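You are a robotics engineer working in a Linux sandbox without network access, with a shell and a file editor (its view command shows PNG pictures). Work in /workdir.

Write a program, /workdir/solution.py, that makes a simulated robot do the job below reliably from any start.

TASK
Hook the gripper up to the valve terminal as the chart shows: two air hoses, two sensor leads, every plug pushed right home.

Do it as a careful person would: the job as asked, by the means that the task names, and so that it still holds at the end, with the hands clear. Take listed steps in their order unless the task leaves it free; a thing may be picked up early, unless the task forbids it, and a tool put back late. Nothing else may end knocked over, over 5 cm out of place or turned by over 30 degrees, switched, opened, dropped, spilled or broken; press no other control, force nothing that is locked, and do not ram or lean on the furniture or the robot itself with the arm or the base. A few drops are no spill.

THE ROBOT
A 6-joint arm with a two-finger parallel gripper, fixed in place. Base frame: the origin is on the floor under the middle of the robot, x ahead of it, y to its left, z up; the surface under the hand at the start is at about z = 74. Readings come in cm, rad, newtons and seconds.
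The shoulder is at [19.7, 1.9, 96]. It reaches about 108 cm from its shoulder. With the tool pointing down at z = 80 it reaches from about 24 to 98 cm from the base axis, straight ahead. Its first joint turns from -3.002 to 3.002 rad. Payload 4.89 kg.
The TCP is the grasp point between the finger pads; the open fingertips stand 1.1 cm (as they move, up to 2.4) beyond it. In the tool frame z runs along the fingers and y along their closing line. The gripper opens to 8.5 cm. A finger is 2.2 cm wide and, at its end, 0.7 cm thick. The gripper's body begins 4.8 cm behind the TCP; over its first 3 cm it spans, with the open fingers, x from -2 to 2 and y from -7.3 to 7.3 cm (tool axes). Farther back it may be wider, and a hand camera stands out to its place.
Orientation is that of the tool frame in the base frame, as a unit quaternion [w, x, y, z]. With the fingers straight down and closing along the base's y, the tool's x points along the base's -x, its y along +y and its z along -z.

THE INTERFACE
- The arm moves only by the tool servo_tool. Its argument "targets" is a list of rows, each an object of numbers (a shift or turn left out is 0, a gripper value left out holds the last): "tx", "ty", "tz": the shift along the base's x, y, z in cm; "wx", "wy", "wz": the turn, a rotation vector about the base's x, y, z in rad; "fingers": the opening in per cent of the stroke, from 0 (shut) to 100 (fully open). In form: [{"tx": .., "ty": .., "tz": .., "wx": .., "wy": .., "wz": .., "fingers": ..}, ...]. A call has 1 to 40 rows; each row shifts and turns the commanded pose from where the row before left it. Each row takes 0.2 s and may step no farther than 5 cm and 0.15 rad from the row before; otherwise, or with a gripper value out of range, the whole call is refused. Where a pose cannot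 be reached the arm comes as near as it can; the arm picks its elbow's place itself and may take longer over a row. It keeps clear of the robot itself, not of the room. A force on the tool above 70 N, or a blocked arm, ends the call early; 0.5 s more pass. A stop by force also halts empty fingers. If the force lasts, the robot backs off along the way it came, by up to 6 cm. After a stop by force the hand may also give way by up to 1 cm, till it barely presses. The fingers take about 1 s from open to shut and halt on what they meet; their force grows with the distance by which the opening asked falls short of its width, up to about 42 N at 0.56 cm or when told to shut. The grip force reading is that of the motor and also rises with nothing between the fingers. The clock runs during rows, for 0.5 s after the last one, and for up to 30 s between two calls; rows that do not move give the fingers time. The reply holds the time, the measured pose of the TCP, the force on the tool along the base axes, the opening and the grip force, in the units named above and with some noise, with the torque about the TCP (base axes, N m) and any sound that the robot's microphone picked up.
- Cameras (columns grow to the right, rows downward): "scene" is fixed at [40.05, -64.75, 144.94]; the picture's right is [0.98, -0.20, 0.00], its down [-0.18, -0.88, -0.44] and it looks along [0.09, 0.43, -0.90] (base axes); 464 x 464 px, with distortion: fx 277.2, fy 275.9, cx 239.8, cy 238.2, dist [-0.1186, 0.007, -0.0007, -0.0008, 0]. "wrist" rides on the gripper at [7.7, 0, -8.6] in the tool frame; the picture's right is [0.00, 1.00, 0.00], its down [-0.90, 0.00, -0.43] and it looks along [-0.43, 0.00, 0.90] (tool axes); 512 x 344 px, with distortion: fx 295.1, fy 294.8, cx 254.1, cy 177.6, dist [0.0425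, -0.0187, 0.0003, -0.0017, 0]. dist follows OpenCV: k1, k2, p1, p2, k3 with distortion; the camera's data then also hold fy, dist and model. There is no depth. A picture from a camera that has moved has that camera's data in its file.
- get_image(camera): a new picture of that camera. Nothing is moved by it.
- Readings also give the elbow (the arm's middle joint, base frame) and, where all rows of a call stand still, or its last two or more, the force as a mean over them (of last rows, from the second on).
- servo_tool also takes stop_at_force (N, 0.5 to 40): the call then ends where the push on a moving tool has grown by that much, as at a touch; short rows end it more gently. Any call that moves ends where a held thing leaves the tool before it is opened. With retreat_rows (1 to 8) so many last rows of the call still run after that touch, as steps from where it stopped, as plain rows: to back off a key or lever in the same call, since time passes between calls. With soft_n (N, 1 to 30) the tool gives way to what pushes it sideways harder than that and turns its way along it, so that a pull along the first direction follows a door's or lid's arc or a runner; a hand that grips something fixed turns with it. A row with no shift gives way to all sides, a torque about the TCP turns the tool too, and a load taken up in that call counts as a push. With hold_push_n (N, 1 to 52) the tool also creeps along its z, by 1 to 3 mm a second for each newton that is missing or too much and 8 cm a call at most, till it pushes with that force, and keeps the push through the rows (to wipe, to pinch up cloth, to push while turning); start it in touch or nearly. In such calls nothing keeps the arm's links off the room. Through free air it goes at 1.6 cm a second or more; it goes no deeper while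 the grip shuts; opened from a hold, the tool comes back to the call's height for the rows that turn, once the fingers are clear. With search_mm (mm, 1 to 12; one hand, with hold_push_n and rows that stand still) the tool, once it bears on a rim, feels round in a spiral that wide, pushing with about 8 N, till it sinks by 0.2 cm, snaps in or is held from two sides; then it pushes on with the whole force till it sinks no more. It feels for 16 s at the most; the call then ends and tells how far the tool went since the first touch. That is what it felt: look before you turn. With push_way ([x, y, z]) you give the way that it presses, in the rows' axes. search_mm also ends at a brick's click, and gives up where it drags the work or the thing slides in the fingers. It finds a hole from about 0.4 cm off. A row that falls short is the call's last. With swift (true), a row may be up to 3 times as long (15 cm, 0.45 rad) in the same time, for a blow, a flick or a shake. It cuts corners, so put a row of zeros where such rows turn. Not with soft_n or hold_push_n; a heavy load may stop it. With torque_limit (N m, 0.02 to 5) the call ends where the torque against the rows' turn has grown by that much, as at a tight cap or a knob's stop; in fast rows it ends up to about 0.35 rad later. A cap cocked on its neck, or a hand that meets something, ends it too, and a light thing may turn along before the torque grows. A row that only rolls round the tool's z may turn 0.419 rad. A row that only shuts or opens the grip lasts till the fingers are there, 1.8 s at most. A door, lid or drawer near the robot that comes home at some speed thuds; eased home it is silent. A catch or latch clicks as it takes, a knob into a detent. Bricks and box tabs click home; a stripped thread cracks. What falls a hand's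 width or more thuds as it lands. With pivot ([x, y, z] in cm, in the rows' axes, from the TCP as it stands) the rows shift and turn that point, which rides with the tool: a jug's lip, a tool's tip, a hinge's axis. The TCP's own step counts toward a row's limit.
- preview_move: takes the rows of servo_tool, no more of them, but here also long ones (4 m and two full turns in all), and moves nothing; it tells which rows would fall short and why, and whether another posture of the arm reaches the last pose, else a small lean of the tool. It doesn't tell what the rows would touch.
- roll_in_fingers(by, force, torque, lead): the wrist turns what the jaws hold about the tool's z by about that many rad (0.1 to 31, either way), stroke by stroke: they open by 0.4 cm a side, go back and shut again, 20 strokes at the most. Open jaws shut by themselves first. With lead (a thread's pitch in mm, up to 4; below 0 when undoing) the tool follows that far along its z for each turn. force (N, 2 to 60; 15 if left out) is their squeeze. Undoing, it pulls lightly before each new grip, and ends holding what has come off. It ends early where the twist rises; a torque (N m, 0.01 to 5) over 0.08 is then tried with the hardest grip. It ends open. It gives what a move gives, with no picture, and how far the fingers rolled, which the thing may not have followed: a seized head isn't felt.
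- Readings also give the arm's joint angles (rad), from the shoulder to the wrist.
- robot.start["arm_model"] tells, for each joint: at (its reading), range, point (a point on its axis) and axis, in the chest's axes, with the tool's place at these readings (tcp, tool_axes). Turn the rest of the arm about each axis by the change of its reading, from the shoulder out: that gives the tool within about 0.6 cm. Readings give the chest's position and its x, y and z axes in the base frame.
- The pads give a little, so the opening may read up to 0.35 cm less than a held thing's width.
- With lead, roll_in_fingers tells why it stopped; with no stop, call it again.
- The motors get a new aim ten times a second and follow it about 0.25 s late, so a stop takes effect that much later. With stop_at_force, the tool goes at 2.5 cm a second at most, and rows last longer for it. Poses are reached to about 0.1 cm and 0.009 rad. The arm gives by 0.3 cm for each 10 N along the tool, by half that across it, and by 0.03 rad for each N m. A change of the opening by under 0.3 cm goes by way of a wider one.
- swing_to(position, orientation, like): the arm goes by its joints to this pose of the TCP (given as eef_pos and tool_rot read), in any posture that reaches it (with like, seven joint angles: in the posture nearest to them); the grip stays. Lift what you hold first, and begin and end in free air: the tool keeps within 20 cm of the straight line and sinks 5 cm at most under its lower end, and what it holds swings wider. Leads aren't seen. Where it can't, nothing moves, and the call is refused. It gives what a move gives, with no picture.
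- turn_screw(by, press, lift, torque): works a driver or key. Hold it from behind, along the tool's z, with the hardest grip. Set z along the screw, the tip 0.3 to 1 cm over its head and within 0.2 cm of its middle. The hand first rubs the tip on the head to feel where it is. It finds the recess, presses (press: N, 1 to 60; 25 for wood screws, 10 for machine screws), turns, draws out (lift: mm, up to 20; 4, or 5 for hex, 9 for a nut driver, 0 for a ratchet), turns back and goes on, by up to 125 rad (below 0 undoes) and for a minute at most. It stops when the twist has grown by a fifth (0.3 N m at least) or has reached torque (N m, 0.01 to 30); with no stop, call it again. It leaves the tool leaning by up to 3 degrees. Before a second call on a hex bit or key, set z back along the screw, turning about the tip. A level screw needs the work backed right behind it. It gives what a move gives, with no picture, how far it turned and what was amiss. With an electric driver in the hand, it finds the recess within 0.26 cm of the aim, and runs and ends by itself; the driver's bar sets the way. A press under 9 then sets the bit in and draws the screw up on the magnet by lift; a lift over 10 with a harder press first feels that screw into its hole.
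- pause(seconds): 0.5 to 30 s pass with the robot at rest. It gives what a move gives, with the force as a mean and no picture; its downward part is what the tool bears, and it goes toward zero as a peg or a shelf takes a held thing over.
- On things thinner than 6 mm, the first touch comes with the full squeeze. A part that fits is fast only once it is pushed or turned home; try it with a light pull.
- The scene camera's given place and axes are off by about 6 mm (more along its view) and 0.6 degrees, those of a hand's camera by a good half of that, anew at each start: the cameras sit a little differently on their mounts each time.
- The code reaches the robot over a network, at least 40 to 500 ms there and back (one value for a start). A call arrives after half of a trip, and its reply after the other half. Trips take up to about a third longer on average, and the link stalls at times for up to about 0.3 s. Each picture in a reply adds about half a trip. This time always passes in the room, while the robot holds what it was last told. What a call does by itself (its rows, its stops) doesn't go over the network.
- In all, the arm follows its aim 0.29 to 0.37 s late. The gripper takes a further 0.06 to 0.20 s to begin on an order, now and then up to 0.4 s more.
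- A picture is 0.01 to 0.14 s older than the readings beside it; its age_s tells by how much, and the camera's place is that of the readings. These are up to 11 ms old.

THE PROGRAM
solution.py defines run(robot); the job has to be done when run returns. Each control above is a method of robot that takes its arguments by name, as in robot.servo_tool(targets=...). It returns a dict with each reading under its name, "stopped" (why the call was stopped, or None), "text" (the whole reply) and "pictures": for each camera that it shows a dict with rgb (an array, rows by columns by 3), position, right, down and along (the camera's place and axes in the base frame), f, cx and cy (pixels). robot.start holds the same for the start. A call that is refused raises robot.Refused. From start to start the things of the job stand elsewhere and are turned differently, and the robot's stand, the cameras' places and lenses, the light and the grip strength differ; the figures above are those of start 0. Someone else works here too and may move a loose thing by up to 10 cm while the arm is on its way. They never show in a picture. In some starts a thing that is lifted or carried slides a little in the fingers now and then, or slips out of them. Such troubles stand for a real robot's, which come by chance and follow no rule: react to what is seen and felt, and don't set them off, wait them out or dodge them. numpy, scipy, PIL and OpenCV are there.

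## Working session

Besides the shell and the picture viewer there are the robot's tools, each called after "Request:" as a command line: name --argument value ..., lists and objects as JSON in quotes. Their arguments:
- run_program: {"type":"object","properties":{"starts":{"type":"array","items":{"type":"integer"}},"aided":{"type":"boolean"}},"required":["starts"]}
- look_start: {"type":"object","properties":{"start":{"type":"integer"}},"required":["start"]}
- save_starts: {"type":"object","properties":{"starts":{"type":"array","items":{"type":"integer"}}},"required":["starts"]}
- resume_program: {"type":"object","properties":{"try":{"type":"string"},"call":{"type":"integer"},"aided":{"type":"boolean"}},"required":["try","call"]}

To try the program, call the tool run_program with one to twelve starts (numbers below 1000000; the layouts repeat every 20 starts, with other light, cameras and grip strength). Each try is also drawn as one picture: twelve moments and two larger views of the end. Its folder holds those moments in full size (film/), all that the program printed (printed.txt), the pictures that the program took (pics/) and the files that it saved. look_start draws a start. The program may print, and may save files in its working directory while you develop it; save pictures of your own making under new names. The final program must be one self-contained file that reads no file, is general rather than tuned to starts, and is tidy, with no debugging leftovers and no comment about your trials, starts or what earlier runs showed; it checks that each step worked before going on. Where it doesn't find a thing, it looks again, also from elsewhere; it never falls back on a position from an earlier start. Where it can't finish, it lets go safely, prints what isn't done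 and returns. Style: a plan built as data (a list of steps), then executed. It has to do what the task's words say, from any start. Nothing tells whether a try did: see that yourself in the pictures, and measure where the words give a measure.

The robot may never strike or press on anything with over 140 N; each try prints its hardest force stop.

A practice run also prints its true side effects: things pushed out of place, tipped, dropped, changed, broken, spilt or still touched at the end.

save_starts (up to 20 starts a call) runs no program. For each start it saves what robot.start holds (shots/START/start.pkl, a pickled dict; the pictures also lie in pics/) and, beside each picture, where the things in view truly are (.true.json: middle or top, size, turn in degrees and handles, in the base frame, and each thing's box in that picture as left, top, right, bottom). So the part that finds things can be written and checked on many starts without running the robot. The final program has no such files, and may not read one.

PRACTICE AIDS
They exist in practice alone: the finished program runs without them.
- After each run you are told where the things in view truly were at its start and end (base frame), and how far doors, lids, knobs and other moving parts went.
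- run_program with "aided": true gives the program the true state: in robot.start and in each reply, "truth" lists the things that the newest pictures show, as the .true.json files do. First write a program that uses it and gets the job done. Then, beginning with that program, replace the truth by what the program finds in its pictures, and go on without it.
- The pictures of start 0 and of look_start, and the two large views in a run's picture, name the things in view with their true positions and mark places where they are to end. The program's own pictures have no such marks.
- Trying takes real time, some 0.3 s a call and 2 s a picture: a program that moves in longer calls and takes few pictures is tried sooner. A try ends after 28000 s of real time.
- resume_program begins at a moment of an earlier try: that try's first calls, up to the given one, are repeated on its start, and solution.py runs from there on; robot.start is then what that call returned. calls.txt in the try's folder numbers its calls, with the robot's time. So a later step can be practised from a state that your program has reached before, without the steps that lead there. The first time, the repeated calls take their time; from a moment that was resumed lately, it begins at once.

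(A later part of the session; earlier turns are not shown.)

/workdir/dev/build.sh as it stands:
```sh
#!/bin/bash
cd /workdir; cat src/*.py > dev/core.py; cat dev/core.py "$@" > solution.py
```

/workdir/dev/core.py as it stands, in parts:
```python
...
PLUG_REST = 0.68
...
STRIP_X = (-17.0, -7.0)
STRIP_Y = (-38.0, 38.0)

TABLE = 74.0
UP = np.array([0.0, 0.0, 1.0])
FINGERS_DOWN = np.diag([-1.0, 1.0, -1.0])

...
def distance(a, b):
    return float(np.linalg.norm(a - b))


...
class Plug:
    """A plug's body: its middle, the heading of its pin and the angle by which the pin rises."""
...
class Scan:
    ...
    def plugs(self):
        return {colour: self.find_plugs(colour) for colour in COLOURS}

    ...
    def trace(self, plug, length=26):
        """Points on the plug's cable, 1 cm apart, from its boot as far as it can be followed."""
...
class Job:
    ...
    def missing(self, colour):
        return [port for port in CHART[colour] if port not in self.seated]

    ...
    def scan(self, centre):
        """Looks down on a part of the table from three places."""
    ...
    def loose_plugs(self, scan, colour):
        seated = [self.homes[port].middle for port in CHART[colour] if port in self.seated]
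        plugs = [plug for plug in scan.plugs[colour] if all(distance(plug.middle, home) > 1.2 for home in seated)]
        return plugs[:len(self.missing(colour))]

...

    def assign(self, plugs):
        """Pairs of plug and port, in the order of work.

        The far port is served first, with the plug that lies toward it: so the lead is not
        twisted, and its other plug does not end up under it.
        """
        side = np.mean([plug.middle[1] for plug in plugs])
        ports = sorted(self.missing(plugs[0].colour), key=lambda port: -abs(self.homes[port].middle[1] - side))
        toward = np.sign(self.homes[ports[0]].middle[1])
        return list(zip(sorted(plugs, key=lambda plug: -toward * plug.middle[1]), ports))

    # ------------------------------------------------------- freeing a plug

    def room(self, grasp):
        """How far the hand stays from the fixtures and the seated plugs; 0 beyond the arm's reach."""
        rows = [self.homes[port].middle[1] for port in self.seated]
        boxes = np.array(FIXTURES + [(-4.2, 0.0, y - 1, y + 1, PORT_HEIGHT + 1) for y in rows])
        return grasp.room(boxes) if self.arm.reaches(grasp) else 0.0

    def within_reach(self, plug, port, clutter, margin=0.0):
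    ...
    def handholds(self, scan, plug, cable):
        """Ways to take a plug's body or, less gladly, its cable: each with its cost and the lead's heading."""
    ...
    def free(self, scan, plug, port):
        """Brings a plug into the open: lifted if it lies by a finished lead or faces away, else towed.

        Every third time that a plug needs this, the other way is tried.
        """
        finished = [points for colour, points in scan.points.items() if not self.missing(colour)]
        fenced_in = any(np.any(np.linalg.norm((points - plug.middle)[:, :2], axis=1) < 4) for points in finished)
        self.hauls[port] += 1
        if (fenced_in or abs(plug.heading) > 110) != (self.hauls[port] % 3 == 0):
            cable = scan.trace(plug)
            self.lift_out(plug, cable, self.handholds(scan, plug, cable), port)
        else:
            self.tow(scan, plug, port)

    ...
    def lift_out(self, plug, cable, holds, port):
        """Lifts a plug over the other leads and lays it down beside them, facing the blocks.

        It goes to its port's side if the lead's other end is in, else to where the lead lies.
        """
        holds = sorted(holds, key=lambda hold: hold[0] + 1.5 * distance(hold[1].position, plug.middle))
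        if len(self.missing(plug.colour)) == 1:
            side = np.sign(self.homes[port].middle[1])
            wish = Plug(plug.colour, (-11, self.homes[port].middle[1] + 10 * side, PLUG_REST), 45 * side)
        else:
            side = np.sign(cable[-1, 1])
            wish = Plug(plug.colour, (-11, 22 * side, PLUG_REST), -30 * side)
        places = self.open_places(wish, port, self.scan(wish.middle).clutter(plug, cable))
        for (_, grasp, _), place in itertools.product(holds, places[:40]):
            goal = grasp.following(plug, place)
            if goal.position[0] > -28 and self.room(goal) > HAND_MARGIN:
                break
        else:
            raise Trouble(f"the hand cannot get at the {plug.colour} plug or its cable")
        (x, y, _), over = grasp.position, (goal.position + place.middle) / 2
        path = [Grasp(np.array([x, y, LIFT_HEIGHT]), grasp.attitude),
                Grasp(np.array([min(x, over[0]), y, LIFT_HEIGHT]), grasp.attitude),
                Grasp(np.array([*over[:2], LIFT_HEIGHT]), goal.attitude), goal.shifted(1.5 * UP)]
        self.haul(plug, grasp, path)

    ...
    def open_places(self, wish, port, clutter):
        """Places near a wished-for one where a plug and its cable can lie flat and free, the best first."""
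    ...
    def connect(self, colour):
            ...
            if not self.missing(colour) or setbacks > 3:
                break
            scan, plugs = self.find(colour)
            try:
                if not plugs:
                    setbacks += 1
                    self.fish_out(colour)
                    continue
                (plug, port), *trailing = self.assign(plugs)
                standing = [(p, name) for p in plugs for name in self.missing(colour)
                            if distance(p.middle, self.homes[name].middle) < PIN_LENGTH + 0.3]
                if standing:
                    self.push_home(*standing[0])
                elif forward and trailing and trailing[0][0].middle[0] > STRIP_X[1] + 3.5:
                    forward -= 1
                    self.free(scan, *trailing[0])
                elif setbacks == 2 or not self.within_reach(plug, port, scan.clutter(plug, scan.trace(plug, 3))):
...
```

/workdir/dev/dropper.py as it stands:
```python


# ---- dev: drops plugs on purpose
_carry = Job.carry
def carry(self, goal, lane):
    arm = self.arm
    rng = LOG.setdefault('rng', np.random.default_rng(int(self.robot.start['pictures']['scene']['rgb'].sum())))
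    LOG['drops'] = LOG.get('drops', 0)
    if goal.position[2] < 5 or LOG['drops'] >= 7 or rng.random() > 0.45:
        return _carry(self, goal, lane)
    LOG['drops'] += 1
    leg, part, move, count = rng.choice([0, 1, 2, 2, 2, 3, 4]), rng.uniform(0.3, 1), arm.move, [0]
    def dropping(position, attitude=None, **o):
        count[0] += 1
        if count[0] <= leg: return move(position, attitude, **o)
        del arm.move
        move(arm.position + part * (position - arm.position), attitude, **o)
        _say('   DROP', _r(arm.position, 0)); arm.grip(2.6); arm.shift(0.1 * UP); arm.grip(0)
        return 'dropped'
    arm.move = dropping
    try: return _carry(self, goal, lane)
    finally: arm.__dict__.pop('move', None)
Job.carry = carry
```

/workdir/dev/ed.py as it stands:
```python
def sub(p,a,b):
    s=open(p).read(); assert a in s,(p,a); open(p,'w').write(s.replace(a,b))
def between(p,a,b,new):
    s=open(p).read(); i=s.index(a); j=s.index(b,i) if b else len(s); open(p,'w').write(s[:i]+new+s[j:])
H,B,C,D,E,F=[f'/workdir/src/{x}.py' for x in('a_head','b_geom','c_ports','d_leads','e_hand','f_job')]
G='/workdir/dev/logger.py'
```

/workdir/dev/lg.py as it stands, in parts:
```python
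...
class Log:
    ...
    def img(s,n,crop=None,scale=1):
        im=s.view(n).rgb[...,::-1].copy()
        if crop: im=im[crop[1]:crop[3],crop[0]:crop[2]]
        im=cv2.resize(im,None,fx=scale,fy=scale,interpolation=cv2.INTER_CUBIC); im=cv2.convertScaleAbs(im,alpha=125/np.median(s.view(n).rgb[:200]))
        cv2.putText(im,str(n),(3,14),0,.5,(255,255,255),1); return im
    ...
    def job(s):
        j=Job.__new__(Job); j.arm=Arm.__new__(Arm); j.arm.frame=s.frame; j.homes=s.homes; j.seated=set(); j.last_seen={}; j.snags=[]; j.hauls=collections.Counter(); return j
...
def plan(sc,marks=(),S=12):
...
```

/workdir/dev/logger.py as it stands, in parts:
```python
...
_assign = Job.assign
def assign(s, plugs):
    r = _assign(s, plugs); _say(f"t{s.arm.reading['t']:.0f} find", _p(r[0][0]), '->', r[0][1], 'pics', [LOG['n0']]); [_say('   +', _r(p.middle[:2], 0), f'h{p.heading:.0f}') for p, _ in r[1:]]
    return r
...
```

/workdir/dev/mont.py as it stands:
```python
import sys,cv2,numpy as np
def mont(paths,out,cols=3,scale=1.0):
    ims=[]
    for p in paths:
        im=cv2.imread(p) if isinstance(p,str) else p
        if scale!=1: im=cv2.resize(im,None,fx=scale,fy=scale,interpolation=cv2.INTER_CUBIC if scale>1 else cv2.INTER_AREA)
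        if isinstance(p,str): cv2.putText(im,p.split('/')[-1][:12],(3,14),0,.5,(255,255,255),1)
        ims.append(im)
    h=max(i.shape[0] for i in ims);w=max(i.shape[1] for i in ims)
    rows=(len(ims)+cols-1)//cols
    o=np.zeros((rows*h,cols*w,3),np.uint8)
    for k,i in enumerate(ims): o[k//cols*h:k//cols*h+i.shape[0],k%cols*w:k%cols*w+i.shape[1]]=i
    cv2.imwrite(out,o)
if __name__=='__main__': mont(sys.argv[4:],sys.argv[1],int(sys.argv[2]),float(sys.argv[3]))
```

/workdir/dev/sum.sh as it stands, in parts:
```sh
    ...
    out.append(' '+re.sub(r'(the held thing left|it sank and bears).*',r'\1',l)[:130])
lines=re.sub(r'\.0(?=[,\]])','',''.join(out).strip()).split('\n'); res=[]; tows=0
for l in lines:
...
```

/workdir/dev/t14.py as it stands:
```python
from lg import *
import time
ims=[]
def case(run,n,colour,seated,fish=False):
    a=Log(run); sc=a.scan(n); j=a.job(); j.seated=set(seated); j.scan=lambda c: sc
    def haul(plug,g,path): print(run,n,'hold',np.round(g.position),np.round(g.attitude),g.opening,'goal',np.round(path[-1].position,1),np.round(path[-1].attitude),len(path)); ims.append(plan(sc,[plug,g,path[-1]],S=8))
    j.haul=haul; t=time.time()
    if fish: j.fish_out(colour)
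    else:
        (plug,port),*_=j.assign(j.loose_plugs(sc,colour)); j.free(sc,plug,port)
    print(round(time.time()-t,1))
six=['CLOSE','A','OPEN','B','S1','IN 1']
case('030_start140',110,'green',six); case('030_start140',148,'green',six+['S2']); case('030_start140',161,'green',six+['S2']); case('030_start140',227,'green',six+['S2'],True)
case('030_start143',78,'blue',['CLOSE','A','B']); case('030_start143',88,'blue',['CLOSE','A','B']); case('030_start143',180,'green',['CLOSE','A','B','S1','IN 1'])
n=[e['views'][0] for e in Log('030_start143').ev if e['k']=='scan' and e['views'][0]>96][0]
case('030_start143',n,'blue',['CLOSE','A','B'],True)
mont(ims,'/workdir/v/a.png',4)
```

```bash
cd /workdir; python3 - <<'E'
s=open('dev/sum.sh').read()
s=s.replace("lines=re.sub(","out=[re.sub(r' stop .*heard: thud.*| !! carry \\S+ the plug slipped.*','',o) for o in out]\nlines=re.sub(")
open('dev/sum.sh','w').write(s)
E
dev/sum.sh '034_*143' 34; dev/sum.sh '034_*15[35]' 16;  grep -l LIFT runs/034_*/log.txt | wc -l; grep -h -A2 "LIFT" runs/034_*{140,151,152,154,156}/log.txt | grep -E "LIFT|find" | cut -c1-70; grep -c SHORT runs/034*/log.txt | tr '\n' ' '
```

```text
== 034_start143: r✓ 
  r(-10,-25)h-77>A#14 tow [-10,-25] rh-77 by [-2,8] g1.41
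 r✓ bt 
  b(-6,20,z2.0 r5)h-62>B#40 g1.61 rest [-10,18] h-45
  b(-9,18)h-57>B#47 + [-6,19] h-31 tow [-9,18] bh-57 lean0 roll0 open2.1 by [-4,1] g1.61
  b(-13,18)h-71>B#52 + [-8,20] h-36 g1.61 stop 382.2 [-2.06,-8.41,6.65] w 1.61 F [-2,-0.9,-0.1] ['the tool went since the first touch: [0.52,-0.49,0.26]'] it sank and bea NOSNAP#59 7.6s [-0.04,0.09,0.42] stop 388.1 [-1.59,-8.4,6.47] w 1.61 F [-32.6,-1.4,3.2] ['heard: snap'] None FIRM True [-1,-0,-7] [0.4,0.09,0.19]
  b(-10,17)h71>OPEN#60 g1.59 DROP [-9,13,11] rest [-10,17] h75
  b(-4,12)h30>OPEN#66 tow [-5,12] bh10 lean10 roll0 open3.4 by [-4,1] g1.6
 b✓ 
  y(-15,11,z1.2 r5)h114>IN1#83 + [-10,26] h62 rest [-12,-18] h30 LIFT [-15,11] yh294 by [3,-29] g1.27 ez-0.25
 y✓ 
  y(-14,16)h91>IN1#124 g1.45 DROP [-9,-7,11] rest [-14,18] h45 rest [-12,-18] h-45 LIFT [-11,-1] yh-82 CABLE lean0 roll0 open1.1 by [-2,-11] g0.38/3N stop 877.9 [-13.85,-14.64,15.84] w 0.38 F [2.4,4.5,-2.4] [] the force on the tool changed by as much as was asked; t !! lift_out 888.5 the yellow lead caught on something or slipped from the fingers !! fish_out 888.5 the yellow lead caught on something or slipped from the fingers
  y(-11,-11)h22>IN1#155 g1.47 DROP [-9,-12,11] rest [-10,-13] h22
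 gt 
  g(2,-23)h2>S2#166 + [-6,-29] h19 tow [2,-24] gh2 lean0 roll12 open2.6 by [-8,-0] g1.47
 g✓ 
  g(-8,-26)h-59>IN2#179 g1.48 SNAP NOT HOME yellow [-1.5,-12.1,4.5] h0 r0 [-0.12,-0.01,0.04] 187
  y(-14,-9)h18>IN1#191 rest [-12,-22] h-45 LIFT [-14,-9] yh18 by [2,-14] g1.31
  y(-14,-19)h-30>IN1#200 g1.26 DROP [-4,-12,7] rest [-14,-19] h-30
  y(-7,-12)h23>IN1#206 tow [-7,-12] yh3 lean0 roll0 open3.4 by [-4,2] g1.49
 y✓
== 034_start153: r✓ r✓ 
  b(-7,20)h21>B#26 + [-9,25] h23 tow [-7,21] bh21 lean0 roll0 open2.1 by [-2,-3] g1.59
 b✓ 
  b(-13,21)h85>OPEN#39 tow [-13,22] bh85 by [1,-8] g1.4
  b(-12,13)h72>OPEN#44 g1.59 DROP [-5,9,8] rest [-12,13] h45
  b(-4,9,z1.0 r-15)h27>OPEN#50 rest [-12,15] h45 LIFT [-8,6] bh27 CABLE lean0 roll0 open1.1 by [-7,4] !! close_on 392.1 the fingers closed on nothing !! lift_out 392.1 the fingers closed on nothing
  b(-4,8,z1.0 r-14)h27>OPEN#58 tow [-20,-4] bh313 CABLE by [-3,-7] g0.49/5N stop 423.4 [-20.86,-8.19,4.05] w 0.49 F [5.2,-0.1,0.4] [] guard
  b(-7,8)h34>OPEN#63 rest [-12,15] h45 LIFT [-7,9] bh34 lean0 roll-12 open2.6 by [-5,6] g1.57
 b✓ 
  y(6,29)h25>IN1#80 + [4,34] h26 tow [3,34] yh26 lean10 roll0 open2.6 by [-11,-2] g1.48
  y(6,29)h24>IN1#85 + [-7,32] h18 tow [5,29] yh24 lean20 roll0 open2.6 by [-13,-6] g1.48
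 y✓ y✓ gt gt g✓ 
  g(-11,-28)h-80>IN2#124 g1.52 DROP [-8,-16,10] rest [-10,-28] h-45
  g(-6,-18,z1.1 r-2)h-43>IN2#130 rest [-12,-26] h-45 LIFT [-6,-18] gh-43 lean0 roll12 open2.6 by [-6,-8] g1.43
  g(-12,-26)h-62>IN2#139 g1.45 DROP [-5,-16,10] rest [-12,-26] h-45
  g(-3,-17,z1.0 r1)h-33>IN2#145 rest [-12,-26] h-45 LIFT [-12,-8] gh-45 CABLE lean0 roll0 open1.1 by [-7,-7] g0.37/5N stop 1123.6 [-15.42,-20,15.97] w 0.39 F [2,4,-1.7] [] guard !! lift_out 1134.2 the green lead caught on something or slipped from the fingers
  ... 2 more
== 034_start155: r✓ 
  r(-13,-16)h-69>A#14 g1.61 DROP [-9,-8,11] rest [-12,-16] h-45
  r(-3,-5)h-12>A#20 tow [-3,-4] rh-12 lean20 roll0 open2.6 by [-4,1] g1.6
  r(-7,-4)h-15>A#25 g1.6 DROP [-7,-4,10] rest [-7,-4] h-15
  r(-2,2)h3>A#31 tow [-8,2] rh-3 CABLE by [-6,-1] g0.42/9N
  r(-6,-1)h-7>A#36 rest [-12,-15] h-45 LIFT [-6,-1] rh13 lean0 roll0 open3.4 by [-6,-14] g1.61
 r✓ b✓ b✓ 
  y(-9,32)h18>IN1#69 + [-10,36] h19 g1.49 DROP [-15,8,10] rest [-10,32] h18
  y(-12,8)h-35>IN1#79 rest [-12,22] h-30 LIFT [-12,8] yh-35 by [0,14] g1.48
 y✓ 
  y(-13,29)h86>S1#96 g1.47 DROP [-13,29,10] rest [-12,29] h45
 y✓ gt 
  g(2,-28)h31>S2#115 + [-5,-37] h48 g1.47 DROP [-9,12,10] rest [-7,-28] h31
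  g(-6,13,z1.6 r14)h48>IN2#125 rest [-12,22] h-30 LIFT [-7,13] gh48 lean0 roll-12 open2.6 by [-5,9] g1.38 stop 985.0 [-6.84,13.52,14.13] w 1.38 F [0.9,0.1,-2.7] [] guard !! lift_out 993.4 the green lead caught on something or slipped from the fingers
  g(-7,13,z1.4 r9)h54>IN2#138 tow [-9,10] gh48 CABLE lean0 roll0 open1.1 by [-6,-0] g0.36/6N stop 1036.9 [-14.96,9.61,5.79] w 0.36 F [3.8,1,0.7] [] guard
  g(-7,14,z1.1 r12)h49>IN2#147 rest [-17,-22] h30 LIFT [-17,1] gh45 CABLE by [-8,-37] g0.36/4N
  ... 3 more
6
   LIFT [-13.0, -2.0] gh75 by [1.0, -16.0]
t911 find green [-10.5, -20.5, 0.7] h56 r0 -> S2 pics [128]
   LIFT [-10.0, -13.0] gh-46 CABLE by [-6.0, -8.0]
t1202 find green [-11.9, -25.5, 0.7] h-61 r0 -> IN 2 pics [162]
   LIFT [-10.0, 12.0] yh34 CABLE by [-7.0, 8.0]
t798 find yellow [-12.3, 24.9, 0.7] h51 r0 -> S1 pics [126]
   LIFT [-14.0, 3.0] bh35 CABLE by [-4.0, 7.0]
t619 find blue [-12.0, 16.7, 0.7] h60 r0 -> OPEN pics [99]
   LIFT [-3.0, 35.0] yh-12 by [-9.0, -13.0]
t815 find yellow [-11.4, 21.4, 0.7] h4 r0 -> IN 1 pics [126]
runs/034_start140/log.txt:0 runs/034_start143/log.txt:0 runs/034_start151/log.txt:1 runs/034_start152/log.txt:0 runs/034_start153/log.txt:0 runs/034_start154/log.txt:0 runs/034_start155/log.txt:0 runs/034_start156/log.txt:0 
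```

```bash
cd /workdir/dev; cat > e5.py <<'E'
from ed import *
between(F,'    def assign(self','    # ------------------------------------------------------- freeing','''    def assign(self, scan, plugs):
        """Pairs of plug and port, in the order of work.

        The far port is served first, with the plug that lies toward it: so the lead is not twisted,
        and its other plug does not end up under it. A plug seen alone goes to the side away from
        its cable.
        """
        colour, side = plugs[0].colour, np.mean([plug.middle[1] for plug in plugs])
        ports = sorted(self.missing(colour), key=lambda port: -abs(self.homes[port].middle[1] - side))
        if len(plugs) < len(ports) and len(scan.points[colour]):
            away = side - scan.points[colour][:, 1].mean()
            ports.sort(key=lambda port: -away * self.homes[port].middle[1])
        toward = np.sign(self.homes[ports[0]].middle[1])
        return list(zip(sorted(plugs, key=lambda plug: -toward * plug.middle[1]), ports))

''')
sub(F,'self.assign(plugs)','self.assign(scan, plugs)')
between(F,'''        """Lifts a plug over the other leads''','        places = self.open_places(wish, port, self.scan','''        """Lifts a plug over the other leads and lays it down beside them, facing the blocks.

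        It goes to its port's side, unless its whole lead still lies on the other.
        """
        holds = sorted(holds, key=lambda hold: hold[0] + 1.5 * distance(hold[1].position, plug.middle))
        row, y = self.homes[port].middle[1], plug.middle[1]
        side = np.sign(y if len(self.missing(plug.colour)) > 1 and abs(y) > 14 else row)
        heading = 45 * np.sign(row) if abs(plug.heading) > FACING_AWAY else np.clip(plug.heading, -45, 45)
        wish = Plug(plug.colour, (np.mean(STRIP_X), side * (abs(row) + 10), PLUG_REST), heading)
''')
sub(F,'abs(plug.heading) > 110','abs(plug.heading) > FACING_AWAY')
sub(H,'''STRIP_Y = (-38.0, 38.0)
''','''STRIP_Y = (-38.0, 38.0)

# The heading beyond which a plug counts as facing away from the blocks.
FACING_AWAY = 110.0
''')
sub(G,'''def assign(s, plugs):
    r = _assign(s, plugs)''','''def assign(s, scan, plugs):
    r = _assign(s, scan, plugs)''')
sub('t14.py','j.assign(j.loose','j.assign(sc,j.loose')
E
python3 e5.py; cd ..; dev/build.sh dev/logger.py dev/dropper.py; cd dev; python3 t14.py | grep hold; grep SHORT ../runs/034_start151/log.txt
```

```text
030_start140 110 hold [-13.  -2.   3.] [272.   0.   0.] 2.6 goal [-12.   22.1   3.9] [225.   0.   0.] 4
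030_start140 148 hold [-11.  -6.   2.] [12.  0.  0.] 1.1 goal [-16.1 -27.5   3.9] [12.  0.  0.] 4
030_start140 161 hold [-10.  -4.   2.] [-8.  0.  0.] 2.1 goal [-12.  -25.7   3.9] [-8.  0.  0.] 4
030_start140 227 hold [-19.   8.   5.] [-42.   0.   0.] 1.6 goal [-13.4 -16.1   3.9] [-42.   0.   0.] 4
030_start143 78 hold [-18.   2.   2.] [88.  0.  0.] 2.6 goal [-11.4  19.1   3.9] [45.  0.  0.] 4
030_start143 88 hold [-19. -21.   2.] [346.   0.   0.] 2.1 goal [-12.   18.5   3.9] [225.   0.   0.] 4
030_start143 180 hold [-14.   6.   2.] [55.  0.  0.] 2.1 goal [-12.   22.1   3.9] [45.  0.  0.] 4
030_start143 99 hold [-25. -13.   2.] [324.   0.   0.] 1.6 goal [-12.8  15.6   3.9] [244.   0.   0.] 4
      SHORT [11.0, -36.0, 23.0] free
```

Request:
run_program --starts '[163,144,146,147,149,150,158,159,165,183]'

```text
start 163: the program ran to its end; ended at 2014 s after 1060 calls; force stops 0; side effects: none; picture: runs/035_start163/film.png
truly, at the start (base frame, cm): yellow sensor lead middle [68.2, -1.9, 74.3]; yellow plug middle [77.7, -12.1, 74.6], turned -147.0 degrees; yellow plug middle [73.7, -14.8, 74.7], turned -147.0 degrees; blue air hose middle [69.0, -10.7, 74.4]; blue plug middle [73.6, -21.8, 74.7], turned -167.0 degrees; blue plug middle [68.9, -22.8, 74.7], turned -171.0 degrees; red air hose middle [25.2, -39.0, 74.4]; red plug middle [32.9, -48.1, 74.7], turned -151.0 degrees; red plug middle [28.7, -50.4, 74.7], turned -152.0 degrees; green sensor lead middle [25.7, -48.6, 74.3]; green plug middle [37.4, -56.3, 74.6], turned -133.0 degrees; green plug middle [34.1, -59.8, 74.6], turned -133.0 degrees
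truly, at the end (base frame, cm): yellow sensor lead middle [44.3, -29.0, 77.4]; yellow plug middle [62.9, -26.6, 78.5], turned 46.0 degrees; yellow plug middle [43.3, -46.2, 78.5], turned -135.0 degrees; blue air hose middle [44.0, -29.8, 77.4]; blue plug middle [45.8, -43.7, 78.5], turned 44.0 degrees; blue plug middle [57.8, -31.7, 78.5], turned 45.0 degrees; red air hose middle [43.9, -29.7, 76.3]; red plug middle [55.3, -34.2, 78.5], turned -136.0 degrees; red plug middle [48.4, -41.1, 78.5], turned -135.0 degrees; green sensor lead middle [42.8, -30.5, 76.6]; green plug middle [60.4, -29.1, 78.5], turned -135.0 degrees; green plug middle [40.7, -48.8, 78.5], turned -135.0 degrees; hook-up chart middle [77.6, -53.3, 92.8], turned -145.0 degrees
trying again: the red lead caught on something or slipped from the fingers
trying again: the plug slipped out of the fingers
trying again: the plug slipped out of the fingers
trying again: the plug slipped out of the fingers
trying again: the plug slipped out of the fingers
trying again: the plug slipped out of the fingers
trying again: the plug slipped out of the fingers
trying again: the yellow lead caught on something or slipped from the fingers
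trying again: the plug slipped out of the fingers
trying again: the plug slipped out of the fingers
trying again: the hand cannot get at the green plug or its cable
trying again: the fingers closed on nothing
trying again: the green lead caught on something or slipped from the fingers
connect green: the green lead is not in yet
trying again: the green lead caught on something or slipped from the fingers
All eight plugs are home.

start 144: the program ran to its end; ended at 1146 s after 505 calls; force stops 0; side effects: none; picture: runs/035_start144/film.png
truly, at the start (base frame, cm): yellow sensor lead middle [79.5, -16.2, 74.3]; yellow plug middle [86.9, -28.5, 74.6], turned -118.0 degrees; blue air hose middle [58.3, -8.2, 74.3]; blue plug middle [70.2, -7.7, 74.7], turned -99.0 degrees; blue plug middle [69.5, -12.4, 74.7], turned -99.0 degrees; red air hose middle [27.8, -39.2, 74.3]; red plug middle [39.7, -40.4, 74.7], turned -107.0 degrees; red plug middle [38.3, -45.0, 74.7], turned -107.0 degrees; green sensor lead middle [28.9, -54.8, 74.3]; green plug middle [42.4, -58.6, 74.6], turned -116.0 degrees
truly, at the end (base frame, cm): yellow sensor lead middle [52.3, -21.2, 76.2]; yellow plug middle [70.0, -19.5, 78.5], turned -134.0 degrees; yellow plug middle [50.3, -39.2, 78.5], turned -135.0 degrees; blue air hose middle [52.0, -22.1, 76.9]; blue plug middle [64.9, -24.6, 78.4], turned -135.0 degrees; blue plug middle [52.8, -36.5, 78.5], turned -136.0 degrees; red air hose middle [51.6, -21.9, 76.4]; red plug middle [62.4, -27.2, 78.5], turned -135.0 degrees; red plug middle [55.4, -34.1, 78.5], turned -135.0 degrees; green sensor lead middle [51.6, -26.3, 77.9]; green plug middle [67.4, -22.0, 78.5], turned -135.0 degrees; green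 plug middle [47.8, -41.7, 78.5], turned -135.0 degrees; hook-up chart middle [76.4, -54.1, 92.8], turned -130.0 degrees
trying again: the plug slipped out of the fingers
trying again: the plug slipped out of the fingers
trying again: the blue lead caught on something or slipped from the fingers
trying again: the plug slipped out of the fingers
trying again: the plug slipped out of the fingers
All eight plugs are home.

start 146: the program ran to its end; ended at 1284 s after 638 calls; force stops 0; side effects: none; picture: runs/035_start146/film.png
truly, at the start (base frame, cm): yellow sensor lead middle [76.3, -22.0, 74.3]; yellow plug middle [88.4, -28.9, 74.6], turned -130.0 degrees; yellow plug middle [85.4, -32.6, 74.6], turned -130.0 degrees; blue air hose middle [61.8, -25.6, 74.3]; blue plug middle [73.7, -27.3, 74.7], turned -109.0 degrees; blue plug middle [72.1, -31.8, 74.7], turned -109.0 degrees; red air hose middle [43.4, -59.9, 74.6]; green sensor lead middle [44.3, -66.7, 74.3]
truly, at the end (base frame, cm): yellow sensor lead middle [59.3, -35.0, 76.9]; yellow plug middle [77.1, -33.7, 78.5], turned -135.0 degrees; yellow plug middle [57.4, -53.3, 78.5], turned -136.0 degrees; blue air hose middle [57.5, -37.8, 76.7]; blue plug middle [71.9, -38.8, 78.4], turned -135.0 degrees; blue plug middle [59.9, -50.7, 78.4], turned -137.0 degrees; red air hose middle [58.2, -36.5, 76.3]; red plug middle [69.4, -41.3, 78.5], turned -135.0 degrees; red plug middle [62.5, -48.2, 78.5], turned -135.0 degrees; green sensor lead middle [57.0, -38.1, 77.0]; green plug middle [74.5, -36.2, 78.5], turned -135.0 degrees; green plug middle [54.8, -55.9, 78.5], turned -135.0 degrees; hook-up chart middle [87.6, -63.0, 92.8], turned -126.0 degrees
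trying again: the plug slipped out of the fingers
trying again: the plug slipped out of the fingers
trying again: the plug slipped out of the fingers
trying again: the blue plug did not lie flat, so it is laid down and taken anew
trying again: the plug slipped out of the fingers
trying again: the fingers closed on nothing
trying again: the plug slipped out of the fingers
All eight plugs are home.

start 147: the program ran to its end; ended at 1564 s after 766 calls; force stops 0; side effects: none; picture: runs/035_start147/film.png
truly, at the start (base frame, cm): yellow sensor lead middle [80.8, -5.3, 74.3]; yellow plug middle [91.1, -14.8, 74.6], turned -142.0 degrees; yellow plug middle [87.3, -17.7, 74.6], turned -142.0 degrees; blue air hose middle [58.5, -15.1, 74.3]; blue plug middle [67.3, -23.2, 74.7], turned -144.0 degrees; blue plug middle [63.5, -26.0, 74.7], turned -144.0 degrees; red air hose middle [32.4, -41.1, 74.3]; red plug middle [40.4, -50.0, 74.7], turned -150.0 degrees; red plug middle [36.3, -52.4, 74.7], turned -150.0 degrees; green sensor lead middle [23.2, -60.6, 74.3]; green plug middle [37.1, -62.5, 74.6], turned -108.0 degrees; green plug middle [35.6, -67.1, 74.6], turned -108.0 degrees
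truly, at the end (base frame, cm): yellow sensor lead middle [54.9, -32.3, 77.6]; yellow plug middle [70.0, -26.6, 78.4], turned 42.0 degrees; yellow plug middle [50.3, -46.2, 78.5], turned 45.0 degrees; blue air hose middle [51.0, -30.1, 76.7]; blue plug middle [64.9, -31.7, 78.5], turned -135.0 degrees; blue plug middle [52.9, -43.7, 78.5], turned -136.0 degrees; red air hose middle [51.0, -29.5, 76.2]; red plug middle [62.3, -34.2, 78.4], turned -134.0 degrees; red plug middle [55.4, -41.1, 78.5], turned -135.0 degrees; green sensor lead middle [52.0, -32.1, 78.1]; green plug middle [47.8, -48.7, 78.5], turned 44.0 degrees; green plug middle [67.4, -29.1, 78.5], turned 43.0 degrees; hook-up chart middle [79.1, -58.4, 92.8], turned -127.0 degrees
trying again: the plug slipped out of the fingers
trying again: the plug slipped out of the fingers
trying again: the plug slipped out of the fingers
trying again: the fingers closed on nothing
trying again: the green plug did not lie flat, so it is laid down and taken anew
trying again: the plug slipped out of the fingers
trying again: the green plug did not lie flat, so it is laid down and taken anew
trying again: the plug slipped out of the fingers
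trying again: the plug slipped out of the fingers
trying again: the plug slipped out of the fingers
All eight plugs are home.

start 149: the program ran to its end; ended at 1113 s after 521 calls; force stops 0; side effects: none; picture: runs/035_start149/film.png
truly, at the start (base frame, cm): yellow sensor lead middle [67.0, -7.6, 74.3]; yellow plug middle [74.2, -19.6, 74.6], turned -159.0 degrees; yellow plug middle [69.7, -21.3, 74.6], turned -159.0 degrees; blue air hose middle [46.4, -9.9, 74.3]; blue plug middle [57.7, -13.8, 74.7], turned -121.0 degrees; blue plug middle [55.3, -18.0, 74.7], turned -120.0 degrees; red air hose middle [28.1, -32.0, 74.3]; red plug middle [34.5, -42.1, 74.7], turned -159.0 degrees; red plug middle [30.0, -43.8, 74.7], turned -159.0 degrees; green sensor lead middle [21.2, -46.1, 74.3]; green plug middle [32.0, -54.9, 74.6], turned -170.0 degrees; green plug middle [27.3, -55.7, 74.6], turned -170.0 degrees; hook-up chart middle [72.8, -46.4, 92.8], turned -123.0 degrees
truly, at the end (base frame, cm): yellow sensor lead middle [41.4, -24.8, 76.2]; yellow plug middle [59.4, -23.1, 78.5], turned -135.0 degrees; yellow plug middle [39.7, -42.7, 78.5], turned -135.0 degrees; blue air hose middle [40.4, -26.5, 76.8]; blue plug middle [54.3, -28.2, 78.5], turned -134.0 degrees; blue plug middle [42.3, -40.1, 78.5], turned -136.0 degrees; red air hose middle [40.9, -25.7, 76.4]; red plug middle [51.8, -30.7, 78.5], turned -135.0 degrees; red plug middle [44.8, -37.6, 78.5], turned -135.0 degrees; green sensor lead middle [38.3, -28.1, 76.5]; green plug middle [56.8, -25.6, 78.5], turned -135.0 degrees; green plug middle [37.2, -45.2, 78.5], turned -135.0 degrees; hook-up chart middle [72.8, -46.4, 92.8], turned -123.0 degrees
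trying again: the plug slipped out of the fingers
trying again: the plug slipped out of the fingers
trying again: the plug slipped out of the fingers
trying again: the plug slipped out of the fingers
trying again: the plug slipped out of the fingers
trying again: the plug slipped out of the fingers
All eight plugs are home.

start 150: the program ran to its end; ended at 1390 s after 623 calls; force stops 0; side effects: none; picture: runs/035_start150/film.png
truly, at the start (base frame, cm): yellow sensor lead middle [84.2, -11.1, 74.3]; yellow plug middle [92.6, -19.4, 74.6], turned -115.0 degrees; yellow plug middle [90.5, -23.7, 74.6], turned -115.0 degrees; blue air hose middle [71.4, -14.8, 74.3]; blue plug middle [83.4, -14.4, 74.7], turned -99.0 degrees; blue plug middle [82.6, -19.1, 74.7], turned -99.0 degrees; red air hose middle [38.9, -43.3, 74.3]; red plug middle [50.4, -46.4, 74.7], turned -117.0 degrees; red plug middle [48.3, -50.7, 74.7], turned -117.0 degrees; green sensor lead middle [37.3, -73.7, 74.3]; green plug middle [51.3, -73.2, 74.6], turned -98.0 degrees; green plug middle [50.6, -77.9, 74.6], turned -98.0 degrees
truly, at the end (base frame, cm): yellow sensor lead middle [62.4, -30.3, 79.1]; yellow plug middle [77.1, -26.6, 78.5], turned 45.0 degrees; yellow plug middle [57.4, -46.3, 78.5], turned -135.0 degrees; blue air hose middle [57.9, -30.5, 76.7]; blue plug middle [72.0, -31.7, 78.5], turned -135.0 degrees; blue plug middle [60.0, -43.7, 78.5], turned -136.0 degrees; red air hose middle [57.2, -30.6, 76.3]; red plug middle [69.4, -34.2, 78.5], turned -135.0 degrees; red plug middle [62.5, -41.2, 78.5], turned -135.0 degrees; green sensor lead middle [58.2, -32.5, 78.1]; green plug middle [74.5, -29.1, 78.5], turned -135.0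 degrees; green plug middle [54.9, -48.8, 78.5], turned 45.0 degrees; hook-up chart middle [89.3, -51.2, 92.8], turned -132.0 degrees
trying again: the plug slipped out of the fingers
trying again: the plug slipped out of the fingers
trying again: the plug slipped out of the fingers
trying again: the plug slipped out of the fingers
trying again: the fingers closed on nothing
trying again: the fingers closed on nothing
trying again: the fingers closed on nothing
trying again: the fingers closed on nothing
All eight plugs are home.

start 158: the program ran to its end; ended at 1148 s after 544 calls; force stops 0; side effects: none; picture: runs/035_start158/film.png
truly, at the start (base frame, cm): yellow sensor lead middle [61.1, 2.5, 74.2]; yellow plug middle [74.8, -0.5, 74.6], turned -112.0 degrees; yellow plug middle [73.0, -5.0, 74.6], turned -112.0 degrees; blue air hose middle [52.8, -5.2, 74.3]; blue plug middle [64.8, -5.0, 74.7], turned -100.0 degrees; blue plug middle [63.9, -9.7, 74.7], turned -100.0 degrees; red air hose middle [29.3, -45.3, 74.3]; red plug middle [39.6, -50.9, 74.7], turned -128.0 degrees; red plug middle [37.0, -54.8, 74.7], turned -131.0 degrees; green sensor lead middle [19.7, -46.7, 74.3]; green plug middle [29.7, -56.2, 74.6], turned -138.0 degrees; green plug middle [26.4, -59.0, 74.6], turned -142.0 degrees
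truly, at the end (base frame, cm): yellow sensor lead middle [48.4, -24.9, 76.2]; yellow plug middle [66.5, -23.1, 78.5], turned -135.0 degrees; yellow plug middle [46.8, -42.7, 78.5], turned -135.0 degrees; blue air hose middle [47.4, -26.6, 76.8]; blue plug middle [61.3, -28.1, 78.4], turned -136.0 degrees; blue plug middle [49.4, -40.2, 78.5], turned -135.0 degrees; red air hose middle [48.2, -25.5, 76.3]; red plug middle [58.8, -30.7, 78.5], turned -135.0 degrees; red plug middle [51.9, -37.6, 78.5], turned -135.0 degrees; green sensor lead middle [46.2, -27.0, 76.2]; green plug middle [63.9, -25.6, 78.5], turned -135.0 degrees; green plug middle [44.3, -45.3, 78.5], turned -135.0 degrees; hook-up chart middle [81.8, -51.2, 92.8], turned -128.0 degrees
trying again: the plug slipped out of the fingers
trying again: the plug slipped out of the fingers
trying again: the plug slipped out of the fingers
trying again: the plug slipped out of the fingers
trying again: the plug slipped out of the fingers
trying again: the plug slipped out of the fingers
trying again: the plug slipped out of the fingers
All eight plugs are home.

start 159: the program ran to its end; ended at 1272 s after 617 calls; force stops 0; side effects: none; picture: runs/035_start159/film.png
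truly, at the start (base frame, cm): yellow sensor lead middle [67.7, -10.8, 74.3]; yellow plug middle [79.7, -17.9, 74.6], turned -131.0 degrees; yellow plug middle [76.6, -21.6, 74.6], turned -131.0 degrees; blue air hose middle [52.6, -15.0, 74.3]; blue plug middle [60.6, -24.0, 74.7], turned -150.0 degrees; blue plug middle [56.5, -26.4, 74.7], turned -150.0 degrees; red air hose middle [28.6, -29.4, 74.3]; red plug middle [34.1, -40.0, 74.7], turned -164.0 degrees; red plug middle [29.5, -41.3, 74.7], turned -164.0 degrees; green sensor lead middle [10.0, -57.3, 74.3]; green plug middle [23.9, -58.8, 74.6], turned -106.0 degrees; green plug middle [22.6, -63.4, 74.6], turned -106.0 degrees; hook-up chart middle [73.8, -51.2, 92.8], turned -132.0 degrees
truly, at the end (base frame, cm): yellow sensor lead middle [44.8, -28.4, 76.3]; yellow plug middle [62.9, -26.6, 78.5], turned -135.0 degrees; yellow plug middle [43.3, -46.2, 78.5], turned -135.0 degrees; blue air hose middle [44.5, -29.5, 76.7]; blue plug middle [57.8, -31.7, 78.5], turned -135.0 degrees; blue plug middle [45.8, -43.6, 78.5], turned -136.0 degrees; red air hose middle [44.1, -29.4, 76.4]; red plug middle [55.3, -34.2, 78.5], turned -135.0 degrees; red plug middle [48.4, -41.1, 78.5], turned -135.0 degrees; green sensor lead middle [42.4, -30.7, 76.5]; green plug middle [60.3, -29.1, 78.5], turned -135.0 degrees; green plug middle [40.7, -48.8, 78.5], turned -135.0 degrees; hook-up chart middle [73.8, -51.2, 92.8], turned -132.0 degrees
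trying again: the plug slipped out of the fingers
trying again: the plug slipped out of the fingers
trying again: the plug slipped out of the fingers
trying again: the plug slipped out of the fingers
trying again: the plug slipped out of the fingers
trying again: the plug slipped out of the fingers
trying again: the plug slipped out of the fingers
All eight plugs are home.

start 165: the program ran to its end; ended at 790 s after 370 calls; force stops 0; side effects: none; picture: runs/035_start165/film.png
truly, at the start (base frame, cm): yellow sensor lead middle [91.9, -9.0, 74.3]; yellow plug middle [98.5, -21.3, 74.6], turned -162.0 degrees; yellow plug middle [93.9, -22.8, 74.6], turned -162.0 degrees; blue air hose middle [71.8, -12.0, 74.3]; blue plug middle [82.6, -17.2, 74.7], turned -127.0 degrees; blue plug middle [79.7, -21.0, 74.7], turned -127.0 degrees; red air hose middle [38.5, -33.8, 74.3]; red plug middle [48.0, -40.9, 74.7], turned -138.0 degrees; red plug middle [44.5, -44.1, 74.7], turned -138.0 degrees; green sensor lead middle [36.9, -58.0, 74.3]; green plug middle [48.8, -65.4, 74.6], turned -132.0 degrees; green plug middle [45.5, -69.0, 74.6], turned -132.0 degrees
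truly, at the end (base frame, cm): yellow sensor lead middle [59.0, -28.2, 76.5]; yellow plug middle [77.1, -26.6, 78.5], turned -135.0 degrees; yellow plug middle [57.4, -46.2, 78.5], turned -135.0 degrees; blue air hose middle [58.0, -30.1, 76.8]; blue plug middle [72.0, -31.7, 78.5], turned -135.0 degrees; blue plug middle [60.0, -43.7, 78.5], turned -135.0 degrees; red air hose middle [58.0, -29.6, 76.4]; red plug middle [69.4, -34.2, 78.5], turned -135.0 degrees; red plug middle [62.5, -41.1, 78.5], turned -135.0 degrees; green sensor lead middle [56.9, -31.7, 77.3]; green plug middle [74.5, -29.1, 78.5], turned -134.0 degrees; green plug middle [54.9, -48.8, 78.5], turned -135.0 degrees; hook-up chart middle [92.0, -55.6, 92.8], turned -133.0 degrees
trying again: the plug slipped out of the fingers
trying again: the plug slipped out of the fingers
All eight plugs are home.

start 183: the program ran to its end; ended at 1187 s after 637 calls; force stops 0; side effects: none; picture: runs/035_start183/film.png
truly, at the start (base frame, cm): yellow sensor lead middle [68.2, -1.9, 74.3]; yellow plug middle [77.7, -12.1, 74.6], turned -147.0 degrees; yellow plug middle [73.7, -14.8, 74.7], turned -147.0 degrees; blue air hose middle [69.0, -10.7, 74.4]; blue plug middle [73.6, -21.8, 74.7], turned -167.0 degrees; blue plug middle [68.9, -22.8, 74.7], turned -171.0 degrees; red air hose middle [25.2, -39.0, 74.4]; red plug middle [32.9, -48.1, 74.7], turned -151.0 degrees; red plug middle [28.7, -50.4, 74.7], turned -152.0 degrees; green sensor lead middle [25.7, -48.6, 74.3]; green plug middle [37.4, -56.3, 74.6], turned -133.0 degrees; green plug middle [34.1, -59.8, 74.6], turned -133.0 degrees
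truly, at the end (base frame, cm): yellow sensor lead middle [44.3, -29.4, 76.8]; yellow plug middle [62.9, -26.6, 78.5], turned -135.0 degrees; yellow plug middle [43.3, -46.2, 78.5], turned -142.0 degrees; blue air hose middle [44.3, -29.8, 77.8]; blue plug middle [45.8, -43.7, 78.5], turned 44.0 degrees; blue plug middle [57.8, -31.7, 78.5], turned 45.0 degrees; red air hose middle [43.5, -30.0, 76.3]; red plug middle [55.3, -34.2, 78.5], turned -135.0 degrees; red plug middle [48.4, -41.1, 78.5], turned -135.0 degrees; green sensor lead middle [42.4, -30.8, 76.4]; green plug middle [60.3, -29.1, 78.5], turned -134.0 degrees; green plug middle [40.7, -48.8, 78.5], turned -135.0 degrees; hook-up chart middle [77.6, -53.3, 92.8], turned -145.0 degrees
trying again: the plug slipped out of the fingers
trying again: the plug slipped out of the fingers
trying again: the fingers closed on nothing
trying again: the plug slipped out of the fingers
trying again: the plug slipped out of the fingers
trying again: the plug slipped out of the fingers
All eight plugs are home.
```

```bash
cd /workdir; ls src; dev/sum.sh '035_*150' 30 | tail -12 | cut -c1-260; dev/sum.sh '035_*163' 60 | tail -16 | cut -c1-300; grep -h -B3 "closed on nothing" runs/035_*{146,147,183}/log.txt | grep -E "find|tow|LIFT" | cut -c1-90
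```

```text
a_head.py
b_geom.py
c_ports.py
d_leads.py
e_hand.py
f_job.py
 y✓ 
  y(-10,7)h4>S1#115 rest [-12,26] h4 LIFT [-15,-0] yh280 CABLE by [-2,19] !! close_on 821.8 the fingers closed on nothing !! lift_out 821.8 the fingers closed on nothing
  y(-10,7)h5>S1#123 rest [-12,26] h5 LIFT [-13,6] yh19 CABLE lean0 roll0 open1.1 by [-2,19] !! close_on 860.2 the fingers closed on nothing !! lift_out 860.2 the fingers closed on nothing
  y(-10,7)h16>S1#131 tow [-19,-6] yh4 CABLE by [-1,4] g0.36/3N
  y(-10,7)h14>S1#136 rest [-12,26] h14 LIFT [-15,0] yh280 CABLE by [-2,19] !! close_on 930.0 the fingers closed on nothing !! lift_out 930.0 the fingers closed on nothing
  y(-10,7)h17>S1#144 rest [-12,26] h17 LIFT [-13,6] yh27 CABLE lean0 roll0 open1.1 by [-2,19] !! close_on 968.4 the fingers closed on nothing !! lift_out 968.4 the fingers closed on nothing
  y(-10,8)h24>S1#152 tow [-15,-0] yh280 CABLE by [-2,-20] g0.36/3N
 y✓ 
  g(13,-36)h35>S2#165 + [16,-39] h34 tow [16,-39] gh34 by [-23,6] SHORT [15,-40,23] free g1.48
 gt 
  g(-8,-32)h78>S2#175 + [-1,-35] h41 rest [-12,-26] h41 LIFT [-1,-35] gh41 by [-11,10] g1.49
 g✓ g✓
  y(-5,-11,z1.1 r-24)h-29>IN1#226 rest [-12,-18] h-29 LIFT [-17,-1] yh-45 CABLE by [-7,-7] g0.36/2N stop 1295.4 [-18.03,-9.89,16.06] w 0.44 F [2,4.1,-0.5] [] guard !! lift_out 1305.0 the yellow lead caught on something or slipped from the fingers
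  y(-4,-9)h7>IN1#235 rest [-12,-18] h7 LIFT [-10,-10] yh-11 CABLE lean0 roll0 open1.1 by [-8,-9] g0.3/29N
  y(-15,-20)h-34>IN1#244 g1.37 DROP [-15,-20,11] rest [-14,-18] h-34
 y✓ gt 
  g(2,-23)h-1>S2#263 + [-6,-29] h17 tow [2,-24] gh-1 lean0 roll12 open2.6 by [-8,0] g1.46
 g✓ 
  g(-8,-25)h-69>IN2#276 g1.49 DROP [-8,-17,10] rest [-10,-25] h-45
  g(-2,-16)h-31>IN2#282 rest [-12,-26] h-31 !! lift_out 1637.7 the hand cannot get at the green plug or its cable !! free 1637.7 the hand cannot get at the green plug or its cable
  g(-2,-16)h-32>IN2#290 tow [-15,-6] gh-36 CABLE lean0 roll0 open1.1 by [-8,0] !! close_on 1664.1 the fingers closed on nothing
  g(-2,-16)h-31>IN2#294 rest [-12,-26] h-31 LIFT [-12,-8] gh-33 CABLE lean0 roll0 open1.1 by [-10,-10] g0.35/4N ez0.43 stop 1700.3 [-12.13,-7.86,13.01] w 0.25 F [0.2,0.6,0.2] [] the held thing left !! lift_out 1708.0 the green lead caught on something or slipped from the fingers NOT HOME green [-1.5
  g(-2,-16)h-32>IN2#307 rest [-12,-26] h-32 LIFT [-12,-8] gh-32 CABLE lean0 roll0 open1.1 by [-10,-10] g0.3/0N ez0.46
  g(-2,-16)h-32>IN2#320 tow [-15,-6] gh-32 CABLE lean0 roll0 open1.1 by [-8,0] g0.35/5N stop 1805.2 [-18.73,-6.06,3.97] w 0.35 F [3.1,-0.1,0] [] guard stop 1811.4 [-17.75,-6.1,23.04] w 1.93 F [-0.1,-0.6,0.1] ['heard: pop'] None
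  g(-5,-13)h-29>IN2#325 tow [-6,-13] gh11 lean10 roll0 open4.4 by [-6,1] g1.5
  g(-9,-12)h-9>IN2#330 g1.5 SNAP NOT HOME yellow [-1.5,15.7,4.5] h0 r0 [-0.15,-0.04,0.06] 338 NOT HOME yellow [-1.5,-12.1,4.5] h0 r0 [-0.01,0.02,0.04] 338
  y(-19,-7)h145>IN1#342 + [-2,16] h-1 g1.38 FIRM False [-2,1,0] [0.17,31.38,-0.27] pushed home
  y(-19,-7)h-28>IN1#355 g1.29 SNAP
t726 find yellow [-4.1, -11.7, 1.4] h-28 r-34 -> IN 1 pics [107]
   LIFT [-12.0, -6.0] yh-46 CABLE lean0 roll0 open1.1 by [-8.0, -8.0]
   LIFT [-18.0, -8.0] gh54 CABLE by [1.0, 27.0]
   LIFT [-13.0, 1.0] yh299 CABLE by [-4.0, -14.0]
```

```bash
cd /workdir/dev; cat > t12.py <<'E'
from lg import *
a=Log('035_start150'); b=Log('035_start163')
ims=[a.img(116,crop=(60,0,456,344)),b.img(283,crop=(60,0,456,344)),b.img(321,crop=(60,0,456,344))]
for L,n,c,seated in((a,115,'yellow',['CLOSE','A','OPEN','B','IN 1']),(b,282,'green',['CLOSE','A','OPEN','B','IN 1','S1','S2']),(b,320,'green',['CLOSE','A','OPEN','B','IN 1','S1','S2'])):
    sc=L.scan(n); j=L.job(); j.seated=set(seated); p=j.loose_plugs(sc,c)[0]; cable=sc.trace(p)
    hs=list(j.handholds(sc,p,cable)); print(n,np.round(p.middle,1),np.round(cable[:14,2],1).tolist()); print([(round(h[0]),np.round(h[1].position,1).tolist(),round(h[1].opening,1)) for h in sorted(hs,key=lambda h:h[0])[:5]])
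    ims.append(plan(sc,[p,cable],S=9)[100:])
mont(ims,'/workdir/v/a.png',3)
E
python3 t12.py
```

```text
115 [-9.7  6.7  0.7] [0.7, 0.7, 0.9, 1.3, 1.7, 2.1, 2.3, 2.7, 3.1, 3.5, 3.7, 3.9, 3.9]
[(34, [-15.4, -0.5, 5.0], 1.6), (50, [-13.1, 6.2, 2.4], 1.1), (57, [-14.1, 5.9, 2.4], 1.1), (58, [-15.6, 0.5, 4.6], 2.4), (65, [-14.9, 5.4, 2.8], 3.4)]
282 [ -2.4 -15.6   0.7] [0.7, 0.7, 0.7, 0.7, 0.7]
[]
320 [ -2.4 -15.5   0.7] [0.7, 0.7, 0.7, 0.7, 0.7, 0.5, 0.3, 0.3, 0.3, 0.3, 0.3, 0.3, 0.3, 0.3]
[(63, [-14.7, -6.2, 2.4], 1.1), (64, [-13.8, -6.6, 2.4], 1.1), (69, [-13.0, -7.2, 2.4], 1.1), (77, [-12.1, -7.8, 2.4], 1.1), (81, [-11.3, -8.3, 2.4], 1.1)]
```

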